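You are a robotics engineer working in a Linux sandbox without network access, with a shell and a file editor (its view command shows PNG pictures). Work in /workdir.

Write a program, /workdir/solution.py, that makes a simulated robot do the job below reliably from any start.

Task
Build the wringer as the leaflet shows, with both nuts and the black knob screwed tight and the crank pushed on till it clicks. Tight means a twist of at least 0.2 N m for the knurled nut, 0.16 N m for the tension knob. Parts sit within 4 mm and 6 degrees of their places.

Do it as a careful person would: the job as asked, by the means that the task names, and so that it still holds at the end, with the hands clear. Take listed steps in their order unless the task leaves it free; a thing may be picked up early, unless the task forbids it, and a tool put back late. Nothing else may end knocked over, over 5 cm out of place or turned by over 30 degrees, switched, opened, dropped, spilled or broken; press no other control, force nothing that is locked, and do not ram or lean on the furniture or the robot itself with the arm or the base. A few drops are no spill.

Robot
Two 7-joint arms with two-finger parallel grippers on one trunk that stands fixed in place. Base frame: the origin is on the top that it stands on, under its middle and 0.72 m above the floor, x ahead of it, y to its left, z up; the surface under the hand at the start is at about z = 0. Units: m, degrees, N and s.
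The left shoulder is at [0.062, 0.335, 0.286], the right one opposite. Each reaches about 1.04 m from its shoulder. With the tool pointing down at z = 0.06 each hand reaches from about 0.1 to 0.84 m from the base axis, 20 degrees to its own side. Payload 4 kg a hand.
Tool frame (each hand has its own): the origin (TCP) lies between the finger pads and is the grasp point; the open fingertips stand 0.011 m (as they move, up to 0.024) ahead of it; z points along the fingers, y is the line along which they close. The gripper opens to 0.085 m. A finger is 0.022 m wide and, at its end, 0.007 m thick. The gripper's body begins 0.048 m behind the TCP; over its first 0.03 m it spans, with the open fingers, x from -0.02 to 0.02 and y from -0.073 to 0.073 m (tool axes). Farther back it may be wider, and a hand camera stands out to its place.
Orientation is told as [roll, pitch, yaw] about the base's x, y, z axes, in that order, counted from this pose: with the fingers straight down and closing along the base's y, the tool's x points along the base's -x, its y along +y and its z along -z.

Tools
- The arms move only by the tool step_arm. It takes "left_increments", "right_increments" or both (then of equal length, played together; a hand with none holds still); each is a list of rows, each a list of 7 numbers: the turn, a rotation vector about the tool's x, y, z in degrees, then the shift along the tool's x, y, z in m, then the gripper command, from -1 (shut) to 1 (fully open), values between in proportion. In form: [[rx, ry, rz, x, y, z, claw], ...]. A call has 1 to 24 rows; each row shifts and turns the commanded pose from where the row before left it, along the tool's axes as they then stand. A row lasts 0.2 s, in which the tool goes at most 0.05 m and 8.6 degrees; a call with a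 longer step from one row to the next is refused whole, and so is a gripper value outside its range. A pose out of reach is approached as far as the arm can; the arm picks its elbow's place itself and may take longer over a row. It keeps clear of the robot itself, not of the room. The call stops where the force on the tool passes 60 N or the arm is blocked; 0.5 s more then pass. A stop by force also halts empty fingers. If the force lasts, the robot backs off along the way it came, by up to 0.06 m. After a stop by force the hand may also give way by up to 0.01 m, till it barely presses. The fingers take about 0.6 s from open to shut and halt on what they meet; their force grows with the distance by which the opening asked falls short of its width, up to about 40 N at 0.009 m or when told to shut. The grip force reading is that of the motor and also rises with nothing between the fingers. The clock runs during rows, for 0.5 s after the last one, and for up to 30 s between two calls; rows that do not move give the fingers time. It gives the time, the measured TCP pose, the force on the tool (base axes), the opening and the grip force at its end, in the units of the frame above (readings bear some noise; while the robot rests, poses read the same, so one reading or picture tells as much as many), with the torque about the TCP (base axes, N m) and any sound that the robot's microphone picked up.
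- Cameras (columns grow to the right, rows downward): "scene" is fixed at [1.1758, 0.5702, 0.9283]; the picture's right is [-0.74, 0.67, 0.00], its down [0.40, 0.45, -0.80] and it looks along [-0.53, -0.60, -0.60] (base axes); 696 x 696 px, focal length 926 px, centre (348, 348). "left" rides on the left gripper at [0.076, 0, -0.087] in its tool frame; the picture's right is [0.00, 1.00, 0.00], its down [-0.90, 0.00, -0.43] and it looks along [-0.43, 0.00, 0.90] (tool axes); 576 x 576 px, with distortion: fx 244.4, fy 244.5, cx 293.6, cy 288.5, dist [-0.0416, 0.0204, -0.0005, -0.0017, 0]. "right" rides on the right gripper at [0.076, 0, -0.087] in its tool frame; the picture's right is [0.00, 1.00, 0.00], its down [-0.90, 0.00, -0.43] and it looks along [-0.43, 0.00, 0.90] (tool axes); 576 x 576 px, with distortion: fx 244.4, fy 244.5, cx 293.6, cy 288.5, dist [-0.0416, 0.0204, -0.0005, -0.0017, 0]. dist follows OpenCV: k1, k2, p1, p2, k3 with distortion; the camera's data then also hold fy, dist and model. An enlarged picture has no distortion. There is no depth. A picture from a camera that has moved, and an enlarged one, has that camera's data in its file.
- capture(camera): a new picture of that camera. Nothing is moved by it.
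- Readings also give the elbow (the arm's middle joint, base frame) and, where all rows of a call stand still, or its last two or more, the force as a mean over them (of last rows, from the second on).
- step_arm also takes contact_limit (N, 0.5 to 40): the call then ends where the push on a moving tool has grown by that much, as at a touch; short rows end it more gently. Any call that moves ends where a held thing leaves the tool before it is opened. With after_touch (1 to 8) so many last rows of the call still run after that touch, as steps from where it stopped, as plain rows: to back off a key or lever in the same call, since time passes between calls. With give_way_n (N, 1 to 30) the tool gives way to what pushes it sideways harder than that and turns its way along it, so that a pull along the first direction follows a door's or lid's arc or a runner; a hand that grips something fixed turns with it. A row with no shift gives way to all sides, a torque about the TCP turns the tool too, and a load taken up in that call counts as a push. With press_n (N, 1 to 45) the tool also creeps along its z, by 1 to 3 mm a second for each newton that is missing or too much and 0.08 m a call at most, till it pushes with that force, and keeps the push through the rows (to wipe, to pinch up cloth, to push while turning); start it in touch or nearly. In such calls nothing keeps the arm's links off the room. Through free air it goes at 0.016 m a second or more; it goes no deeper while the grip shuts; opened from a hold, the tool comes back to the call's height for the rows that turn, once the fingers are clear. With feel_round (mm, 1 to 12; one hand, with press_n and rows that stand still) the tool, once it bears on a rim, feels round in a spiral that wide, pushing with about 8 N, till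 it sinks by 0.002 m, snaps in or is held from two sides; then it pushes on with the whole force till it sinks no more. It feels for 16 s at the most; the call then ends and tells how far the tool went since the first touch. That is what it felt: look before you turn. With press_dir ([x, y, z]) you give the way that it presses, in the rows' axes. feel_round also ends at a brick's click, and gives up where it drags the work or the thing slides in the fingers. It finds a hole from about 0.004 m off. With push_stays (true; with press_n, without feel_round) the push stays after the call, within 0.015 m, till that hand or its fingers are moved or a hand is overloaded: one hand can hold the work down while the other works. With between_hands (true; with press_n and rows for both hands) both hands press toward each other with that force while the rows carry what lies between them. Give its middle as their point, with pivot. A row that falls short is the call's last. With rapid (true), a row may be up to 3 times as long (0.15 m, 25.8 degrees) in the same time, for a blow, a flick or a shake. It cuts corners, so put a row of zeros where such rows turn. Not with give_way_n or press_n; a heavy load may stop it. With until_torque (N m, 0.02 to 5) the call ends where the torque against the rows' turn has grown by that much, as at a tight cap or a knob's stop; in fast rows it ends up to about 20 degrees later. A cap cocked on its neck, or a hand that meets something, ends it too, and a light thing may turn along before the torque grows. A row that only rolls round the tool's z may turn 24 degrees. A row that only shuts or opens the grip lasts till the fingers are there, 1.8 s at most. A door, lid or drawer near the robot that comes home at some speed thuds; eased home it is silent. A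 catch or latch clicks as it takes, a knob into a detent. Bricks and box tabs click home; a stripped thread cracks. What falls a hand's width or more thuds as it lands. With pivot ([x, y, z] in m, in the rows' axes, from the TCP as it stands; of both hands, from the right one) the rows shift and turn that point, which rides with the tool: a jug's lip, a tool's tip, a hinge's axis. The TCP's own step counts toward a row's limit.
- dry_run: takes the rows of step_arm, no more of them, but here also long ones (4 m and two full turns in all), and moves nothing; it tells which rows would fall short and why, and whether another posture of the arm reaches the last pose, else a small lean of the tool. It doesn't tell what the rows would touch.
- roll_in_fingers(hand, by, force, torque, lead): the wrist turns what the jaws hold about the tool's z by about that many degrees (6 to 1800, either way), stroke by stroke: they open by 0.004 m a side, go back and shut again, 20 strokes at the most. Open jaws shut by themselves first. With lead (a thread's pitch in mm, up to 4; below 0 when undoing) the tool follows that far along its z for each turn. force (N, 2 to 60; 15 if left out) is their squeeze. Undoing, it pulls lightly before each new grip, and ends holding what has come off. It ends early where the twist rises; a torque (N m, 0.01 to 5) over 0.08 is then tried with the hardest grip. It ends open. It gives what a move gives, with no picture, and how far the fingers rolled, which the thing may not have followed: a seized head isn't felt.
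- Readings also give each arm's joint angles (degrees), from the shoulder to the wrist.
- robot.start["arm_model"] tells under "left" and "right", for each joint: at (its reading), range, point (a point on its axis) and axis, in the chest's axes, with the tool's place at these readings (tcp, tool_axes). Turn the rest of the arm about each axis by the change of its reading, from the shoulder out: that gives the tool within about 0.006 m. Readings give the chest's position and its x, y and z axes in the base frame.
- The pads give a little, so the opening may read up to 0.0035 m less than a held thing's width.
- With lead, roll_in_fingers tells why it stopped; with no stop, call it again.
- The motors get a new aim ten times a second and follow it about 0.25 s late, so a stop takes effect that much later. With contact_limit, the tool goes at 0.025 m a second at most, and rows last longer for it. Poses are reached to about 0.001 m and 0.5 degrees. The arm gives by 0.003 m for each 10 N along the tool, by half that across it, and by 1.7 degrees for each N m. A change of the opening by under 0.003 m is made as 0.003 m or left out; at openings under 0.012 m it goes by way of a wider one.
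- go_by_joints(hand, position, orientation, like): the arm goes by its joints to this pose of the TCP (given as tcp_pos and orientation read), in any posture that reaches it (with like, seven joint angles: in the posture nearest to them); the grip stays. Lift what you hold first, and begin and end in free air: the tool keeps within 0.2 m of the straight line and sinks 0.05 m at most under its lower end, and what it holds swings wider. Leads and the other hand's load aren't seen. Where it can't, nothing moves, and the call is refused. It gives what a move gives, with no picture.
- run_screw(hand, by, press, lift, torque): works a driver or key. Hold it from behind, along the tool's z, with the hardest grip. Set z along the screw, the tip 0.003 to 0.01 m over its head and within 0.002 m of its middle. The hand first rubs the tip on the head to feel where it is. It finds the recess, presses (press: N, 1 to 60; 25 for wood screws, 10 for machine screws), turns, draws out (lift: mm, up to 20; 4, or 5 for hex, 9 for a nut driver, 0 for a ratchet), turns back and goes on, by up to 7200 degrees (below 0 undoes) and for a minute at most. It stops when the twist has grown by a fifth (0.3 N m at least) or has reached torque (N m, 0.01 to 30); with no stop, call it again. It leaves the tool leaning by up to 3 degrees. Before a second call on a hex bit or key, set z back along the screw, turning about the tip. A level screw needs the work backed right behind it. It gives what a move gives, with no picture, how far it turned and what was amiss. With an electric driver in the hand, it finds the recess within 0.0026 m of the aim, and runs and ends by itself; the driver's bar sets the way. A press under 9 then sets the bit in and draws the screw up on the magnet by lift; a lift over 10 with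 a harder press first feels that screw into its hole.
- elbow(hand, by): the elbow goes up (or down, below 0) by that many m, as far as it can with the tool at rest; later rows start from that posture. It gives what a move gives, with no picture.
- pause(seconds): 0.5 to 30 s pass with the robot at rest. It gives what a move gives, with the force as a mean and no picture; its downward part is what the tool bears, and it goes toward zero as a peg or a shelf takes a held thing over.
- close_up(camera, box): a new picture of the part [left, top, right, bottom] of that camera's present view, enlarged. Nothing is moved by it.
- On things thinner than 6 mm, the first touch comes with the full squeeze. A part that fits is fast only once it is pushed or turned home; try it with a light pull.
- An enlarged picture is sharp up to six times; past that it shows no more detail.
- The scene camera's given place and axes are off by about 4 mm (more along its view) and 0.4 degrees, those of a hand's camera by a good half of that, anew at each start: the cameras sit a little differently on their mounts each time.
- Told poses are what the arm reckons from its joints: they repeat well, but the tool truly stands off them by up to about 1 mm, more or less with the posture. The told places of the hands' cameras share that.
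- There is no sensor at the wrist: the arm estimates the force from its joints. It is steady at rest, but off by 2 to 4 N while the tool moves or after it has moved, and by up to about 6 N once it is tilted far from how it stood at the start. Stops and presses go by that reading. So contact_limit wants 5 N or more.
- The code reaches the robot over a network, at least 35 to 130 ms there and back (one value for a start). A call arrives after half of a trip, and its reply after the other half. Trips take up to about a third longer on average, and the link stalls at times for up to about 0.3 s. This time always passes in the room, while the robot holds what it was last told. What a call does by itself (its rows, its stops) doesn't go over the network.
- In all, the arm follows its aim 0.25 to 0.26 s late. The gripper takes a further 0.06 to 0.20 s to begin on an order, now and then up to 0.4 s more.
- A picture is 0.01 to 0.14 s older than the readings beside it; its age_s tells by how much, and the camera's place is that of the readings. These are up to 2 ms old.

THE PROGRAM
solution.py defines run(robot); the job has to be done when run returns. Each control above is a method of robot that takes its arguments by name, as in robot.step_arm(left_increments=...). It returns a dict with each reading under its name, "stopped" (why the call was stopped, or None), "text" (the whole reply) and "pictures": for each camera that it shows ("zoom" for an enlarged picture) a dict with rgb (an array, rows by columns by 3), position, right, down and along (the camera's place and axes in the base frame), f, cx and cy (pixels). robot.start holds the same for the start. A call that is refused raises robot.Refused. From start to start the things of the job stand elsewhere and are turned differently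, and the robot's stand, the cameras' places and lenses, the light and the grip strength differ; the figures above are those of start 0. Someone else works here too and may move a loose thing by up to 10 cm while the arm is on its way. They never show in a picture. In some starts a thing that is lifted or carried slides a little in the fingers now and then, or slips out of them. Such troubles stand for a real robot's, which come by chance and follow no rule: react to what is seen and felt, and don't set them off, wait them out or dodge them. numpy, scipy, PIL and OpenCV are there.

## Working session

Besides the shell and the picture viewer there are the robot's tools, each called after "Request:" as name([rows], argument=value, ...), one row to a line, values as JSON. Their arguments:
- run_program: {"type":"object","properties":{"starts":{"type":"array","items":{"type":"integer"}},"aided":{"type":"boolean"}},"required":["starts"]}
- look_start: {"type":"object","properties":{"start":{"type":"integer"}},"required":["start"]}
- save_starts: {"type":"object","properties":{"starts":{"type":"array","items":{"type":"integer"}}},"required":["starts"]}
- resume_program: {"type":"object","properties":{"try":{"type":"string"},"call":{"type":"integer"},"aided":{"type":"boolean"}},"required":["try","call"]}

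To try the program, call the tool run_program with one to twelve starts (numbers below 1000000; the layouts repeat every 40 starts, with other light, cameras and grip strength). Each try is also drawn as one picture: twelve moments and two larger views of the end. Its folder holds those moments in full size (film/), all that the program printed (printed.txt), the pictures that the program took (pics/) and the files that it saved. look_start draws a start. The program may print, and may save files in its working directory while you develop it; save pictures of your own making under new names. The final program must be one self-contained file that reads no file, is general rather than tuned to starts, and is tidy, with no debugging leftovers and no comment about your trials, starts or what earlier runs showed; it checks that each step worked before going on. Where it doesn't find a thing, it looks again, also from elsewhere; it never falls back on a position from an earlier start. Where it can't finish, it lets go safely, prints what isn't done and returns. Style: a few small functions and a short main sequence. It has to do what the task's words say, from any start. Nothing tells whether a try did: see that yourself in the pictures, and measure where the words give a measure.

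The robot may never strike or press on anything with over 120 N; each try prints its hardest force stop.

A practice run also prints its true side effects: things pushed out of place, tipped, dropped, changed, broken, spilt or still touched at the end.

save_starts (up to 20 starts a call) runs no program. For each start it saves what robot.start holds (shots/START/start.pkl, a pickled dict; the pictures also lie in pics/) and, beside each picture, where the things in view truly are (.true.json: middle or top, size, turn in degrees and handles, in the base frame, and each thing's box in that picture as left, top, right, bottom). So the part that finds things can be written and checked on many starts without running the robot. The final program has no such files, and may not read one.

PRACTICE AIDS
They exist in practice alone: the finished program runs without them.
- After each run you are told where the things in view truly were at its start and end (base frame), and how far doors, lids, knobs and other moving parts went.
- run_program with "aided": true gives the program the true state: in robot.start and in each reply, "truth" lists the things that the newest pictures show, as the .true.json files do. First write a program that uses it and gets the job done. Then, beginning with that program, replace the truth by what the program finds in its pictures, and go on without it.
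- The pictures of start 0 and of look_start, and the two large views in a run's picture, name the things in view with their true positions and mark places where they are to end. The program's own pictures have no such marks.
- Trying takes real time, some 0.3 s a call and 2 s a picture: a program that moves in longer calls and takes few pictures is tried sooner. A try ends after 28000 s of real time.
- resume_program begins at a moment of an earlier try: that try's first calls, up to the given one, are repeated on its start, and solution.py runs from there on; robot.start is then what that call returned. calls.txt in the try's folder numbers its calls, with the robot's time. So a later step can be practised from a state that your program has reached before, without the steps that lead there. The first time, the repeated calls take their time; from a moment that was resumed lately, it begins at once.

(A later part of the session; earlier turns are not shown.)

Request:
run_program(starts=[58027,59002,60014,61021,62033,63038], aided=true)

```text
start 58027: the program ran to its end; ended at 888 s after 677 calls; force stops 0; side effects: none; picture: runs/036_start58027/film.png
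truly, at the start (base frame, m): drip pan middle [0.3, 0.076, 0.021], turned -17.0 degrees; drive roller middle [0.491, -0.321, 0.03], turned 180.0 degrees; pressure roller middle [0.564, -0.33, 0.03], turned 180.0 degrees; bearing fork middle [0.309, -0.132, 0.039], turned -15.0 degrees; pressure block middle [0.535, -0.121, 0.032], turned -118.0 degrees; rubber buffer middle [0.349, -0.103, 0.017], turned -87.0 degrees; bearing fork middle [0.368, -0.157, 0.039], turned -94.0 degrees; pressure block middle [0.48, -0.065, 0.032], turned 90.0 degrees; rubber buffer middle [0.434, -0.105, 0.017], turned 168.0 degrees; pressure bar middle [0.435, -0.545, 0.021], turned 180.0 degrees; bridge plate middle [0.41, -0.762, 0.021], turned 21.0 degrees; feed board middle [0.435, -0.623, 0.021], turned 180.0 degrees; knurled nut middle [0.538, 0.099, 0.017], turned -8.0 degrees; knurled nut middle [0.607, -0.106, 0.009], turned 92.0 degrees; tension knob middle [0.531, -0.002, 0.027], turned 80.0 degrees; crank middle [0.311, -0.044, 0.049], turned -180.0 degrees
truly, at the end (base frame, m): drip pan middle [0.351, -0.33, 0.037], turned -90.0 degrees; drive roller middle [0.35, -0.313, 0.123], turned 125.0 degrees; pressure roller middle [0.564, -0.33, 0.03], turned 180.0 degrees; bearing fork middle [0.35, -0.455, 0.109], turned -90.0 degrees; pressure block middle [0.535, -0.121, 0.032], turned -118.0 degrees; rubber buffer middle [0.349, -0.103, 0.017], turned -87.0 degrees; bearing fork middle [0.35, -0.205, 0.109], turned -90.0 degrees; pressure block middle [0.48, -0.065, 0.032], turned 90.0 degrees; rubber buffer middle [0.434, -0.105, 0.017], turned 168.0 degrees; pressure bar middle [0.435, -0.545, 0.021], turned 180.0 degrees; bridge plate middle [0.41, -0.763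, 0.019], turned 21.0 degrees; feed board middle [0.435, -0.623, 0.021], turned 180.0 degrees; knurled nut middle [0.538, 0.099, 0.017], turned -8.0 degrees; knurled nut middle [0.607, -0.106, 0.009], turned 92.0 degrees; tension knob middle [0.533, -0.006, 0.027], turned -7.0 degrees; crank middle [0.311, -0.044, 0.049], turned -180.0 degrees
Trying again: the drive roller is not in its seat.
Stopped: no drive roller is to be seen. Not done: drive roller, pressure roller, block, block, buffer, buffer, bar, bridge, nut, nut, knob, feed board, crank.

start 59002: the program ran to its end; ended at 1467 s after 910 calls; force stops 0; side effects: none; picture: runs/036_start59002/film.png
truly, at the start (base frame, m): drip pan middle [0.435, 0.005, 0.021], turned 180.0 degrees; drive roller middle [0.541, -0.371, 0.03], turned 180.0 degrees; pressure roller middle [0.614, -0.38, 0.03], turned 180.0 degrees; bearing fork middle [0.395, -0.194, 0.039], turned -131.0 degrees; pressure block middle [0.468, -0.168, 0.032], turned 160.0 degrees; rubber buffer middle [0.476, -0.109, 0.017], turned 21.0 degrees; bearing fork middle [0.415, -0.103, 0.039], turned 37.0 degrees; pressure block middle [0.634, -0.147, 0.032], turned 117.0 degrees; rubber buffer middle [0.656, -0.096, 0.012], turned -133.0 degrees; pressure bar middle [0.485, -0.595, 0.021], turned 180.0 degrees; bridge plate middle [0.485, -0.765, 0.024], turned 180.0 degrees; feed board middle [0.485, -0.673, 0.021], turned 180.0 degrees; knurled nut middle [0.34, -0.17, 0.017], turned -60.0 degrees; knurled nut middle [0.575, 0.007, 0.017], turned 90.0 degrees; tension knob middle [0.59, -0.066, 0.027], turned -30.0 degrees; crank middle [0.361, -0.094, 0.049], turned -180.0 degrees
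truly, at the end (base frame, m): drip pan middle [0.4, -0.381, 0.037], turned 90.0 degrees; drive roller middle [0.4, -0.372, 0.094], turned -180.0 degrees; pressure roller middle [0.399, -0.38, 0.136], turned -180.0 degrees; bearing fork middle [0.4, -0.506, 0.109], turned -90.0 degrees; pressure block middle [0.4, -0.505, 0.164], turned 90.0 degrees; rubber buffer middle [0.4, -0.256, 0.171], turned 101.0 degrees; bearing fork middle [0.4, -0.255, 0.109], turned 90.0 degrees; pressure block middle [0.4, -0.255, 0.164], turned 90.0 degrees; rubber buffer middle [0.401, -0.505, 0.171], turned -94.0 degrees; pressure bar middle [0.401, -0.38, 0.183], turned 90.0 degrees; bridge plate middle [0.247, -0.457, 0.007], turned 102.0 degrees; feed board middle [0.485, -0.673, 0.021], turned 180.0 degrees; knurled nut middle [0.34, -0.17, 0.017], turned -60.0 degrees; knurled nut middle [0.575, 0.007, 0.017], turned 90.0 degrees; tension knob middle [0.554, -0.055, 0.036], turned 164.0 degrees; crank middle [0.361, -0.094, 0.049], turned -180.0 degrees
Trying again: the drip pan is not in its seat.
Trying again: the drive roller is not in its seat.
Trying again: the block is not in its seat.
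Trying again: there is no way to grip the block.
Trying again: the buffer is not in its seat.
Trying again: the buffer slipped out.
Trying again: the bar is not in its seat.
Trying again: the bridge is not in its seat.
Trying again: there is no way to grip the bridge.
Trying again: there is no way to grip the bridge.
Trying again: there is no way to grip the bridge.
Trying again: there is no way to grip the bridge.
Trying again: there is no way to grip the bridge.
Trying again: there is no way to grip the bridge.
Trying again: there is no way to grip the bridge.
Trying again: there is no way to grip the bridge.
Trying again: there is no way to grip the bridge.
Trying again: there is no way to grip the bridge.
Trying again: there is no way to grip the bridge.
Stopped: the bridge could not be fitted. Not done: bridge, nut, nut, knob, feed board, crank.

start 60014: the program ran to its end; ended at 968 s after 682 calls; force stops 0; side effects: none; picture: runs/036_start60014/film.png
truly, at the start (base frame, m): drip pan middle [0.386, 0.065, 0.019], turned -5.0 degrees; drive roller middle [0.541, -0.371, 0.03], turned 180.0 degrees; pressure roller middle [0.614, -0.38, 0.03], turned 180.0 degrees; bearing fork middle [0.441, -0.184, 0.039], turned -134.0 degrees; pressure block middle [0.394, -0.172, 0.032], turned -177.0 degrees; rubber buffer middle [0.63, -0.205, 0.017], turned -27.0 degrees; bearing fork middle [0.462, -0.097, 0.039], turned -128.0 degrees; pressure block middle [0.543, -0.109, 0.032], turned 35.0 degrees; rubber buffer middle [0.61, -0.12, 0.017], turned 90.0 degrees; pressure bar middle [0.485, -0.595, 0.021], turned 180.0 degrees; bridge plate middle [0.542, -0.827, 0.017], turned -31.0 degrees; feed board middle [0.485, -0.673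, 0.021], turned 180.0 degrees; knurled nut middle [0.327, -0.199, 0.017], turned -70.0 degrees; knurled nut middle [0.633, -0.058, 0.017], turned 47.0 degrees; tension knob middle [0.576, 0.037, 0.027], turned 78.0 degrees; crank middle [0.361, -0.094, 0.049], turned -180.0 degrees
truly, at the end (base frame, m): drip pan middle [0.399, -0.38, 0.037], turned -90.0 degrees; drive roller middle [0.399, -0.382, 0.121], turned -50.0 degrees; pressure roller middle [0.613, -0.38, 0.03], turned 180.0 degrees; bearing fork middle [0.4, -0.505, 0.109], turned -90.0 degrees; pressure block middle [0.394, -0.172, 0.032], turned -177.0 degrees; rubber buffer middle [0.63, -0.205, 0.017], turned -27.0 degrees; bearing fork middle [0.4, -0.255, 0.109], turned -90.0 degrees; pressure block middle [0.543, -0.109, 0.032], turned 35.0 degrees; rubber buffer middle [0.61, -0.12, 0.017], turned 90.0 degrees; pressure bar middle [0.485, -0.595, 0.021], turned 180.0 degrees; bridge plate middle [0.542, -0.827, 0.017], turned -31.0 degrees; feed board middle [0.485, -0.673, 0.021], turned 180.0 degrees; knurled nut middle [0.327, -0.199, 0.017], turned -70.0 degrees; knurled nut middle [0.633, -0.058, 0.017], turned 47.0 degrees; tension knob middle [0.553, -0.054, 0.036], turned 164.0 degrees; crank middle [0.36, -0.094, 0.049], turned -180.0 degrees
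Trying again: the drive roller is not in its seat.
Stopped: no drive roller is to be seen. Not done: drive roller, pressure roller, block, block, buffer, buffer, bar, bridge, nut, nut, knob, feed board, crank.

start 61021: the program ran to its end; ended at 4432 s after 2630 calls; force stops 0; side effects: none; picture: runs/036_start61021/film.png
truly, at the start (base frame, m): drip pan middle [0.42, 0.047, 0.021], turned -36.0 degrees; drive roller middle [0.541, -0.371, 0.03], turned 180.0 degrees; pressure roller middle [0.614, -0.38, 0.03], turned 180.0 degrees; bearing fork middle [0.38, -0.184, 0.039], turned 22.0 degrees; pressure block middle [0.53, -0.17, 0.032], turned 90.0 degrees; rubber buffer middle [0.47, -0.187, 0.017], turned -53.0 degrees; bearing fork middle [0.409, -0.124, 0.039], turned -149.0 degrees; pressure block middle [0.53, -0.115, 0.032], turned 90.0 degrees; rubber buffer middle [0.602, -0.21, 0.017], turned -91.0 degrees; pressure bar middle [0.485, -0.595, 0.021], turned 180.0 degrees; bridge plate middle [0.53, -0.824, 0.021], turned 39.0 degrees; feed board middle [0.485, -0.673, 0.021], turned 180.0 degrees; knurled nut middle [0.551, 0.036, 0.017], turned 43.0 degrees; knurled nut middle [0.655, -0.013, 0.011], turned 0.0 degrees; tension knob middle [0.553, -0.055, 0.036], turned 90.0 degrees; crank middle [0.361, -0.094, 0.049], turned -180.0 degrees
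truly, at the end (base frame, m): drip pan middle [0.401, -0.381, 0.037], turned -90.0 degrees; drive roller middle [0.4, -0.372, 0.094], turned 0.0 degrees; pressure roller middle [0.401, -0.381, 0.136], turned -180.0 degrees; bearing fork middle [0.401, -0.256, 0.109], turned -90.0 degrees; pressure block middle [0.4, -0.505, 0.164], turned 90.0 degrees; rubber buffer middle [0.47, -0.187, 0.017], turned -53.0 degrees; bearing fork middle [0.401, -0.506, 0.109], turned 90.0 degrees; pressure block middle [0.396, -0.252, 0.216], turned 91.0 degrees; rubber buffer middle [0.602, -0.21, 0.017], turned -91.0 degrees; pressure bar middle [0.485, -0.595, 0.021], turned 180.0 degrees; bridge plate middle [0.53, -0.825, 0.02], turned 39.0 degrees; feed board middle [0.485, -0.673, 0.021], turned 180.0 degrees; knurled nut middle [0.551, 0.036, 0.017], turned 43.0 degrees; knurled nut middle [0.655, -0.013, 0.011], turned 0.0 degrees; tension knob middle [0.553, -0.056, 0.036], turned 119.0 degrees; crank middle [0.361, -0.094, 0.049], turned -180.0 degrees
Trying again: the drive roller is not in its seat.
Trying again: the drive roller would not go in.
Trying again: the knob is no longer where it was.
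Trying again: the block is not in its seat.
Trying again: there is no way to grip the block.
Trying again: there is no way to grip the block.
Trying again: there is no way to grip the block.
Trying again: there is no way to grip the block.
Trying again: there is no way to grip the block.
Trying again: there is no way to grip the block.
Trying again: there is no way to grip the block.
Trying again: there is no way to grip the block.
Trying again: there is no way to grip the block.
Trying again: there is no way to grip the block.
Trying again: there is no way to grip the block.
Stopped: the block could not be fitted. Not done: block, buffer, buffer, bar, bridge, nut, nut, knob, feed board, crank.

start 62033: the program ran to its end; ended at 896 s after 668 calls; force stops 0; side effects: none; picture: runs/036_start62033/film.png
truly, at the start (base frame, m): drip pan middle [0.309, 0.08, 0.021], turned 3.0 degrees; drive roller middle [0.491, -0.321, 0.03], turned 180.0 degrees; pressure roller middle [0.564, -0.33, 0.03], turned 180.0 degrees; bearing fork middle [0.308, -0.129, 0.039], turned 146.0 degrees; pressure block middle [0.48, -0.12, 0.032], turned 90.0 degrees; rubber buffer middle [0.605, -0.138, 0.012], turned -133.0 degrees; bearing fork middle [0.412, -0.12, 0.039], turned -57.0 degrees; pressure block middle [0.46, -0.06, 0.032], turned 86.0 degrees; rubber buffer middle [0.525, -0.082, 0.017], turned -51.0 degrees; pressure bar middle [0.435, -0.545, 0.021], turned 180.0 degrees; bridge plate middle [0.407, -0.736, 0.024], turned -178.0 degrees; feed board middle [0.435, -0.623, 0.021], turned 180.0 degrees; knurled nut middle [0.494, 0.061, 0.017], turned -27.0 degrees; knurled nut middle [0.396, 0.004, 0.017], turned 113.0 degrees; tension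 knob middle [0.503, -0.005, 0.036], turned 90.0 degrees; crank middle [0.311, -0.044, 0.049], turned -180.0 degrees
truly, at the end (base frame, m): drip pan middle [0.351, -0.329, 0.037], turned -90.0 degrees; drive roller middle [0.349, -0.313, 0.123], turned 114.0 degrees; pressure roller middle [0.564, -0.33, 0.03], turned 180.0 degrees; bearing fork middle [0.35, -0.205, 0.109], turned 90.0 degrees; pressure block middle [0.48, -0.12, 0.032], turned 90.0 degrees; rubber buffer middle [0.605, -0.138, 0.012], turned -133.0 degrees; bearing fork middle [0.35, -0.456, 0.109], turned -90.0 degrees; pressure block middle [0.46, -0.06, 0.032], turned 86.0 degrees; rubber buffer middle [0.525, -0.082, 0.017], turned -51.0 degrees; pressure bar middle [0.435, -0.545, 0.021], turned 180.0 degrees; bridge plate middle [0.407, -0.736, 0.024], turned -178.0 degrees; feed board middle [0.435, -0.623, 0.021], turned 180.0 degrees; knurled nut middle [0.494, 0.061, 0.017], turned -27.0 degrees; knurled nut middle [0.396, 0.004, 0.017], turned 113.0 degrees; tension knob middle [0.503, -0.005, 0.036], turned 90.0 degrees; crank middle [0.311, -0.044, 0.049], turned -180.0 degrees
Trying again: the drive roller is not in its seat.
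Stopped: no drive roller is to be seen. Not done: drive roller, pressure roller, block, block, buffer, buffer, bar, bridge, nut, nut, knob, feed board, crank.

start 63038: the program ran to its end; ended at 2044 s after 1048 calls; force stops 0; side effects: none; picture: runs/036_start63038/film.png
truly, at the start (base frame, m): drip pan middle [0.435, 0.005, 0.021], turned 180.0 degrees; drive roller middle [0.541, -0.371, 0.03], turned 180.0 degrees; pressure roller middle [0.614, -0.38, 0.03], turned 180.0 degrees; bearing fork middle [0.395, -0.176, 0.039], turned -59.0 degrees; pressure block middle [0.607, -0.126, 0.032], turned -165.0 degrees; rubber buffer middle [0.598, -0.205, 0.017], turned 164.0 degrees; bearing fork middle [0.439, -0.124, 0.039], turned 64.0 degrees; pressure block middle [0.5, -0.107, 0.032], turned -39.0 degrees; rubber buffer middle [0.654, -0.166, 0.012], turned 59.0 degrees; pressure bar middle [0.485, -0.595, 0.021], turned 180.0 degrees; bridge plate middle [0.471, -0.81, 0.02], turned 154.0 degrees; feed board middle [0.485, -0.673, 0.021], turned 180.0 degrees; knurled nut middle [0.657, 0.013, 0.009], turned 70.0 degrees; knurled nut middle [0.596, 0.038, 0.017], turned -91.0 degrees; tension knob middle [0.553, -0.055, 0.036], turned 90.0 degrees; crank middle [0.361, -0.094, 0.049], turned -180.0 degrees
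truly, at the end (base frame, m): drip pan middle [0.4, -0.38, 0.037], turned 90.0 degrees; drive roller middle [0.399, -0.372, 0.094], turned 0.0 degrees; pressure roller middle [0.4, -0.379, 0.135], turned 0.0 degrees; bearing fork middle [0.4, -0.506, 0.109], turned -90.0 degrees; pressure block middle [0.4, -0.254, 0.164], turned 90.0 degrees; rubber buffer middle [0.4, -0.506, 0.171], turned 152.0 degrees; bearing fork middle [0.4, -0.255, 0.109], turned 90.0 degrees; pressure block middle [0.4, -0.505, 0.164], turned -90.0 degrees; rubber buffer middle [0.401, -0.254, 0.171], turned -109.0 degrees; pressure bar middle [0.402, -0.38, 0.183], turned 90.0 degrees; bridge plate middle [0.401, -0.38, 0.206], turned 90.0 degrees; feed board middle [0.462, -0.372, 0.119], turned 90.0 degrees; knurled nut middle [0.377, -0.255, 0.22], turned 66.0 degrees; knurled nut middle [0.423, -0.505, 0.22], turned 179.0 degrees; tension knob middle [0.401, -0.38, 0.212], turned 76.0 degrees; crank middle [0.361, -0.094, 0.049], turned -180.0 degrees
Trying again: the drip pan is not in its seat.
Trying again: the buffer is not in its seat.
Trying again: the bar is not in its seat.
Trying again: the feed board is not in its seat.
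Trying again: there is no way to grip the feed board.
Stopped: no feed board is to be seen. Not done: feed board, crank.
```

```bash
cd /workdir; for r in runs/036_*; do echo "=== $r"; grep -v '^   \[' $r/log.txt | grep -A13 'DEV OFF' | grep -v 'deliver\|track_frame\|is_seated\|^--' | grep 'DEV\|seen_near\|shaken\|choose\|inspect (' | cut -c1-190; done
```

```text
=== runs/036_start58027
  DEV OFF SEAT [0.9 2.8 0. ] short 120.13595711805834
   look #15 seen_near f=1456 calls 87..
  seen_near (0.1s) fork 0.84/18 OFF 0.5 vs seat [ 0.4 -0.2  0. ] [ 0.  -0.1 -0.1] err[ 0.1 -0.4 -0.1] tilt 0.1/0
  choose (0.5s) fork cost 12.9 seats False w 42 open 59 lean 15/15 part [ 367.6 -158.1    9.4] [  0.   -0.  176.4] goal [ 61.7 379.2   9.1] [   0.    -0.  -150.1]
    shaken 0.94->0.94/66
  inspect (0.9s) [ 367.9 -157.4    9.1] [-0.  -0.  -3.8] err[-0.1 -0.4  0.1] tilt 0.0/0
  choose (0.8s) fork cost 12.9 seats False w 42 open 59 lean 15/15 part [ 367.9 -157.4    9.1] [-0.  -0.  -3.8] goal [ 61.7 379.2   9.1] [   0.    -0.  -150.1]
  DEV OFF SEAT [-1.6 -4.6  0. ] short 120.04462165783238
   look #22 seen_near f=1446 calls 123..
  seen_near (0.1s) fork 0.84/20 OFF 0.7 vs seat [-0.2 -0.7  0.1] [ 0.1 -0.   0.3] err[-0.3 -1.2  0.4] tilt 0.1/0
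  choose (0.1s) drive roller cost 0.8 seats True w 42 open 59 lean 0/0 part [ 490.4 -331.    29.9] [-180.    -0.   179.9] goal [ 0.  0. 94.] [0. 0. 0.]
    shaken 0.75->0.75/64
  inspect (1.2s) [ 490.  -330.1   29.4] [-0.   0.  -0.1] err[-1.  -0.1 -0.6] tilt 0.0/90
  choose (0.1s) drive roller cost 0.8 seats True w 42 open 59 lean 0/0 part [ 490.  -330.1   29.4] [-0.   0.  -0.1] goal [ 0.  0. 94.] [0. 0. 0.]
  DEV OFF SEAT [-2.6  7.6 -0. ] short 47.9695662556696
   look #26 seen_near f=756 calls 151..
   look #27 seen_near f=624 calls 156..
   look #28 seen_near f=643 calls 161..
    shaken 0.33->0.40/60
  seen_near (3.9s) drive roller 0.40/60 OFF 27.1 vs seat [-1.6  2.9 -4.3] [-8.1  5.9  0.6] err[ -2.   -5.9 -34.4] tilt 10.0/79
=== runs/036_start59002
  DEV OFF SEAT [-1.9 -7.4  0. ] short 2.7412653993333858
   look #15 seen_near f=686 calls 87..
   look #16 seen_near f=537 calls 92..
   look #17 seen_near f=535 calls 94..
    shaken 0.44->0.87/44
  seen_near (3.0s) drip pan 0.87/44 OFF 7.5 vs seat [-1.2 -7.5  1.9] [-1.7  0.  -0.1] err[-0.   1.  -0.6] tilt 1.7/2
  choose (0.0s) drip pan cost 0.7 seats True w 58 open 75 lean 2/0 part [ 399.  -387.4   27.4] [-1.7  0.  -0.2] goal [-0.  0. 25.] [0. 0. 0.]
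    shaken 0.85->0.85/49
  DEV OFF SEAT [-2.7 12.5 -0. ] short 49.07864517254262
   look #33 seen_near f=765 calls 189..
   look #34 seen_near f=625 calls 194..
   look #35 seen_near f=654 calls 199..
    shaken 0.26->0.82/67
  seen_near (7.0s) drive roller 0.82/67 OFF 61.6 vs seat [ 0.6 11.6 28.1] [12.3 19.9  4.5] err[ 0.7 -0.2 -0. ] tilt 23.3/78
  choose (0.1s) drive roller cost 1.2 seats True w 42 open 59 lean 2/10 part [ 400.7 -368.   122.1] [12.4 19.9  4.5] goal [ 0.  0. 94.] [0. 0. 0.]
    shaken 0.78->0.78/62
  DEV OFF SEAT [-1.4  3.7 -0. ] short 58.50334978499752
   look #47 seen_near f=1272 calls 285..
   look #48 seen_near f=738 calls 287..
   look #49 seen_near f=717 calls 289..
    shaken 0.24->0.45/44
  seen_near (2.4s) block 0.45/44 OFF 13.8 vs seat [  2.5   0.7 -11.9] [  4.8  -2.4 -23.4] err[ -0.   -8.6 -66.9] tilt 5.4/15
  DEV OFF SEAT [ 1.9 -4.9 -0. ] short 23.067015481180313
   look #107 seen_near f=1297 calls 592..
   look #108 seen_near f=1001 calls 594..
   look #109 seen_near f=958 calls 596..
    shaken 0.21->0.45/35
  seen_near (2.1s) buffer 0.45/35 OFF 9.1 vs seat [-5.2  2.2  6.9] [ 8.8 -5.2  1. ] err[-35.9  68.1 160.6] tilt 10.2/0
  DEV OFF SEAT [-2.2 -9.2  0. ] short 8.280335631810596
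   look #130 seen_near f=624 calls 705..
   look #131 seen_near f=538 calls 710..
   look #132 seen_near f=516 calls 715..
    shaken 0.56->0.84/51
  seen_near (2.6s) bar 0.84/51 OFF 12.6 vs seat [ -1.7 -10.5   6.7] [ 0.4  3.  -0.1] err[ 0.5 -0.1  0.1] tilt 3.0/1
  choose (0.1s) bar cost 0.6 seats True w 26 open 43 lean 3/0 part [ 398.3 -390.1  186.1] [ 0.4  3.  -0.1] goal [  0.   0. 179.] [0. 0. 0.]
    shaken 0.86->0.86/50
  DEV OFF SEAT [ -2.3 -14.3   0. ] short 26.74901956408396
   look #140 seen_near f=656 calls 773..
   look #141 seen_near f=520 calls 778..
   look #142 seen_near f=494 calls 783..
    shaken 0.24->0.29/60
  seen_near (4.9s) bridge 0.29/60 OFF 16.2 vs seat [-2.6 10.4 -3.6] [ -1.6 -15.9   0.7] err[148.8  87.6 195.5] tilt 16.0/0
=== runs/036_start60014
  DEV OFF SEAT [  1.4 -12.6  -0. ] short 49.627541893121
   look #27 seen_near f=823 calls 157..
   look #28 seen_near f=664 calls 162..
   look #29 seen_near f=630 calls 167..
    shaken 0.27->0.32/62
  seen_near (5.1s) drive roller 0.32/62 OFF 25.3 vs seat [-4.2  2.1 -2.2] [ -8.2 -12.4   0.9] err[ -4.9  13.  -30.7] tilt 14.8/101
=== runs/036_start61021
  DEV OFF SEAT [-1.5 -9.6 -0. ] short 28.82098311059499
   look #23 seen_near f=747 calls 136..
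   look #24 seen_near f=641 calls 141..
   look #25 seen_near f=619 calls 146..
    shaken 0.23->0.69/65
  seen_near (5.3s) drive roller 0.69/65 OFF 56.6 vs seat [  0.3 -10.1  28. ] [-11.6  -2.6   0.2] err[-0.3 -2.   1.2] tilt 11.9/101
  choose (0.3s) drive roller cost 1.1 seats True w 42 open 59 lean 12/0 part [ 399.7 -391.8  123. ] [-11.6  -2.6   0.3] goal [ 0.  0. 94.] [0. 0. 0.]
    shaken 0.86->0.86/58
  DEV OFF SEAT [2.  2.9 0. ] short 58.3473528477151
   look #61 seen_near f=1144 calls 377..
   look #62 seen_near f=711 calls 379..
   look #63 seen_near f=699 calls 381..
    shaken 0.20->0.45/47
  seen_near (2.9s) block 0.45/47 OFF 16.5 vs seat [ -0.3   1.6 -16.1] [ 0.1 -1.  -0.3] err[  3.4  -2.4 -67.5] tilt 1.0/13
=== runs/036_start62033
  DEV OFF SEAT [-2.4  7.1 -0. ] short 28.48034359943268
   look #25 seen_near f=693 calls 142..
   look #26 seen_near f=633 calls 147..
   look #27 seen_near f=637 calls 152..
    shaken 0.30->0.40/60
  seen_near (4.8s) drive roller 0.40/60 OFF 28.3 vs seat [-4.5  3.  -4.2] [-8.6 -3.7  1.2] err[ -4.8  -5.1 -34.5] tilt 9.4/79
=== runs/036_start63038
  DEV OFF SEAT [-2.6 16.9 -0. ] short 2.0096367449807744
   look #11 seen_near f=621 calls 65..
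   look #12 seen_near f=533 calls 70..
   look #13 seen_near f=1030 calls 72..
    shaken 0.48->0.77/47
  seen_near (2.9s) drip pan 0.77/47 OFF 16.2 vs seat [-1.5 16.2  4.1] [3.  2.9 0.1] err[ 1.3 -0.4  2.4] tilt 4.2/2
  choose (0.0s) drip pan cost 0.6 seats True w 58 open 75 lean 4/0 part [ 399.7 -362.8   30.5] [3.  2.9 0.1] goal [ 0.  0. 25.] [0. 0. 0.]
    shaken 0.79->0.79/47
  DEV OFF SEAT [2.6 2.5 0. ] short 22.894226429189054
   look #45 seen_near f=1284 calls 265..
   look #46 seen_near f=986 calls 267..
   look #47 seen_near f=944 calls 269..
    shaken 0.35->0.86/40
  seen_near (1.5s) buffer 0.86/40 OFF 26.0 vs seat [ 1.3  1.3 22.7] [-12.6  12.4   5.3] err[0.9 1.1 0.3] tilt 17.6/18
  choose (3.3s) buffer cost 1.8 seats True w 22 open 39 lean 16/10 part [ 402.4 -502.7  185.7] [-12.6  12.3   5.5] goal [   0. -125.  163.] [0. 0. 0.]
    shaken 0.93->0.93/35
  DEV OFF SEAT [ 2.4 14.4 -0. ] short 18.408329293658756
   look #59 seen_near f=604 calls 334..
   look #60 seen_near f=540 calls 339..
   look #61 seen_near f=514 calls 344..
    shaken 0.58->0.84/50
  seen_near (4.7s) bar 0.84/50 OFF 15.2 vs seat [ 1.  15.1  2.9] [ 2.4 -3.2  0.2] err[ 0.8  0.8 -0.4] tilt 4.0/2
  choose (0.1s) bar cost 0.6 seats True w 26 open 43 lean 4/0 part [ 402.  -364.1  182.6] [ 2.4 -3.2  0.2] goal [  0.   0. 179.] [0. 0. 0.]
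    shaken 0.86->0.86/49
  DEV OFF SEAT [-0.4  8.4 -0. ] short 9.758033214172372
   look #90 seen_near f=573 calls 529..
   look #91 seen_near f=676 calls 534..
   look #92 seen_near f=652 calls 539..
    shaken 0.34->0.87/54
  seen_near (4.1s) feed board 0.87/54 OFF 17.1 vs seat [ 1.1  8.7 14.7] [ 0.5 -0.3 -0.2] err[ 0.9  0.8 -0.3] tilt 0.6/0
  choose MISHAP: there is no way to grip the feed board
```

```bash
cd /workdir && for r in runs/036_start59002 runs/036_start61021; do echo "== $r"; sed -n '/DEV OFF.*short 58/,/== STEP/p' $r/log.txt | grep 'find\|choose\|inspect (\|MISHAP' | grep -v 'none\|look #' | cut -c1-170 | head -16; done; echo; echo "all finds after a loss, with error to truth:"; cat > dev/t_phantoms.py <<'EOF'
import glob,re,numpy as np,collections
rows=[]
for f in sorted(glob.glob('runs/0[123]*/log.txt')):
    on=False;seen=set()
    for l in open(f):
        if l.startswith('== STEP'):on=True
        m=re.match(r'  find \(\S+\) ([a-z ]+) (\S+)/(\d+) \[([^\]]*)\] \[([^\]]*)\] ?(err\[([^\]]*)\])?',l)
        if m and on and float(m[2])>.45:
            e=np.linalg.norm(np.array(m[7].split(),float)) if m[7] else -1;p=np.array(m[4].split(),float)
            k=(m[1],*np.round(p/25))
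            if k not in seen:seen.add(k);rows.append((float(m[2]),int(m[3]),m[1],round(e),f.split('/')[1],p))
for r in sorted(rows,key=lambda r:r[0]):
    if r[0]<.66 or r[3]>15:print(*r)
print(len(rows))
EOF
python3 dev/t_phantoms.py
```

```text
== runs/036_start59002
  is_seated MISHAP: the block is not in its seat
  find (12.7s) block 0.52/48 [ 234.6 -680.    63.6] [-130.1   15.1  101.8] err[-182.4 -190.2 -169.4] tilt 128.5/15
  find (13.9s) block 0.63/38 [ 189.7 -713.4   24.6] [  20.5    3.2 -107.7] err[-219.2 -215.1 -173.3] tilt 20.8/15
  choose (0.9s) block cost 0.6 seats True w 22 open 39 lean 5/5 part [ 468.3 -167.5    9.6] [ 0.  -0.  70.4] goal [   0.  -125.   141.3] [0. 0. 0.]
  inspect (0.5s) [ 468.4 -168.1    9.3] [ 0.  -0.  70.4] err[ 0.4 -0.1 -0.2] tilt 0.0/0
  choose (0.1s) block cost 0.6 seats True w 22 open 39 lean 5/5 part [ 468.4 -168.1    9.3] [ 0.  -0.  70.4] goal [   0.  -125.   141.3] [0. 0. 0.]
== runs/036_start61021
  is_seated MISHAP: the block is not in its seat
  find (8.4s) block 0.73/9 [ 414.2 -498.4   30.3] [ 53.8 -86.4 -18.6] err[  -4.2   -6.4 -132.8] tilt 87.8/1
  choose MISHAP: there is no way to grip the block
  find (5.3s) block 0.64/10 [ 413.4 -501.    27.3] [-98.2 -90.  133.7] err[  -4.9   -9.1 -136.7] tilt 90.0/1
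  choose MISHAP: there is no way to grip the block
  find (8.1s) block 0.65/9 [ 413.4 -500.7   26.9] [  38.7   90.  -105.2] err[  -4.8   -9.  -137.1] tilt 90.0/1
  choose MISHAP: there is no way to grip the block
  find (12.6s) block 0.62/12 [ 401.7 -252.2   58.8] [136.7  -3.9 -90.8] err[  -9.8   -1.1 -173.6] tilt 136.6/13
  choose MISHAP: there is no way to grip the block
  find (10.4s) block 0.81/5 [ 400.3 -272.4   38.6] [ 162.8   51.3 -102.5] err[   1.5   -2.6 -190.8] tilt 126.7/13
  choose MISHAP: there is no way to grip the block
  find (12.9s) block 0.53/33 [356.8 -91.3  61.2] [-173.5  -48.7  -84.5] err[ -35.1  144.2 -169.6] tilt 131.0/13
  choose MISHAP: there is no way to grip the block
  find (9.1s) block 0.63/13 [ 348.8 -366.1    4.2] [ 9.8  9.6 92.9] err[ -47.5  142.8 -137.9] tilt 13.7/1
  choose MISHAP: there is no way to grip the block
  find (7.9s) block 0.65/10 [ 414.2 -501.7   28.9] [-71.6 -85.6 105.8] err[  -4.4   -9.4 -134.6] tilt 88.6/1

all finds after a loss, with error to truth:
0.46 62 knob 346 020_start25 [ 161.  -497.7   51.3]
0.48 8 knob 251 020_start25 [ 437.5 -129.9   16.1]
0.49 25 knob 256 020_start25 [686.2 180.8  55. ]
0.49 42 nut 312 027_start36016 [512.4 335.    9.6]
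0.49 42 nut 770 027_start36016 [512.6 334.3  10.6]
0.5 51 crank 11 027_start31023 [394.2 -93.6   3.6]
0.51 74 knob 1 021_start6 [ 534.9 -112.8   12.3]
0.51 45 knob 3492 022_start18 [ 163.6 -646.6   41.7]
0.51 43 bar 395 027_start33015 [ 255.6 -617.3    6.8]
0.52 60 bridge 4 033_start47039 [ 484.8 -665.2   21.3]
0.52 48 block 313 036_start59002 [ 234.6 -680.    63.6]
0.52 43 block 323 036_start59002 [ 199.  -697.4   33.8]
0.53 60 bridge 1 020_start0 [ 467.6 -773.8    6.9]
0.53 74 knob 1 021_start29 [324.   65.7  26.1]
0.53 32 knob 3538 022_start18 [ 155.  -672.7   16. ]
0.53 33 block 225 036_start61021 [356.8 -91.3  61.2]
0.55 26 knob 27 021_start10 [559.7 -25.   11.1]
0.55 75 knob 2 021_start10 [441.9  10.1  26. ]
0.55 65 knob 2 021_start14 [562.9   2.   25.2]
0.55 76 knob 0 021_start8 [ 538.3 -119.    26.8]
0.55 32 knob 3539 022_start18 [ 168.4 -669.2   33.3]
0.56 74 knob 2 021_start13 [457.   -5.3  26. ]
0.56 24 knob 3293 022_start18 [ 361.6 -407.6   68.6]
0.56 41 knob 3380 022_start18 [ 161.3 -549.7   10.7]
0.57 5 knob 208 020_start25 [ 430.4 -194.1   52.3]
0.57 17 knob 358 020_start25 [ 423.1 -595.2   13.6]
0.57 70 knob 1 020_start4 [612.3 139.2   3.2]
0.57 75 knob 1 021_start11 [513.3 -65.4  27.8]
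0.58 73 knob 1 017_start2 [ 572.6 -146.7   25.1]
0.58 66 knob 1 020_start25 [581.3 -34.3  27.2]
0.58 74 knob 1 020_start29 [526.8  78.2  17. ]
0.58 64 knob 1 021_start16 [552.7  99.9  25.5]
0.58 74 knob 2 021_start29 [526.8  77.8  16.2]
0.58 73 knob 1 021_start8 [517.3 -83.5  26.8]
0.58 31 knob 3539 022_start18 [ 185.2 -669.7   42.1]
0.58 60 bridge 1 031_start39009 [ 383.2 -707.    11.5]
0.59 37 bar 28 020_start19 [ 407.4 -544.    16.8]
0.59 13 knob 358 020_start25 [ 405.9 -595.1   12.5]
0.6 64 knob 5 019_start3 [488.9 -35.   21.8]
0.6 3 knob 227 020_start25 [ 428.8 -148.4   50.9]
0.6 64 knob 1 021_start8 [542.   68.8  26.7]
0.6 15 knob 3498 022_start18 [ 408.2 -648.8   13.7]
0.6 56 knob 1 022_start26 [382.2 -13.   26.2]
0.61 65 knob 2 021_start25 [581.7 -29.1  25.6]
0.61 59 knob 2 022_start20 [408.3 -15.2  26.2]
0.62 64 knob 1 020_start2 [610.  -21.5  12.1]
0.62 75 knob 0 021_start11 [607.   57.3  26. ]
0.62 12 knob 3502 022_start18 [ 400.6 -634.1   22.1]
0.62 12 block 174 036_start61021 [ 401.7 -252.2   58.8]
0.63 52 drip pan 3 019_start30 [389.7 136.2   6.9]
0.63 44 buffer 4 021_start13 [506.1 -59.2  25.2]
0.63 55 knob 2 022_start17 [475.6 -10.   25.2]
0.63 53 bar 1 023_start32 [ 436.3 -544.1   17.8]
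0.63 38 block 353 036_start59002 [ 189.7 -713.4   24.6]
0.63 13 block 204 036_start61021 [ 348.8 -366.1    4.2]
0.64 53 bar 1 033_start46037 [ 383.7 -494.4   17.1]
0.65 57 knob 1 017_start2 [603.  -46.6  26. ]
0.65 60 knob 2 021_start10 [498.1 -42.2  24.6]
0.67 14 knob 227 020_start25 [ 414.  -167.4   11. ]
0.71 10 knob 2947 022_start18 [353.6 -62.7  45.1]
0.72 10 knob 3464 022_start18 [ 421.9 -587.2   34.1]
0.73 9 buffer 131 021_start13 [ 398.2 -133.3    8.6]
0.73 9 block 133 036_start61021 [ 414.2 -498.4   30.3]
0.74 8 knob 229 020_start25 [ 412.4 -170.6    5.7]
0.76 20 knob 169 020_start25 [ 354.2 -338.3   77.3]
0.8 9 block 134 036_start61021 [ 403.5 -496.9   38.8]
0.81 5 block 191 036_start61021 [ 400.3 -272.4   38.6]
0.81 9 block 133 036_start61021 [ 402.3 -492.    35.5]
165
```

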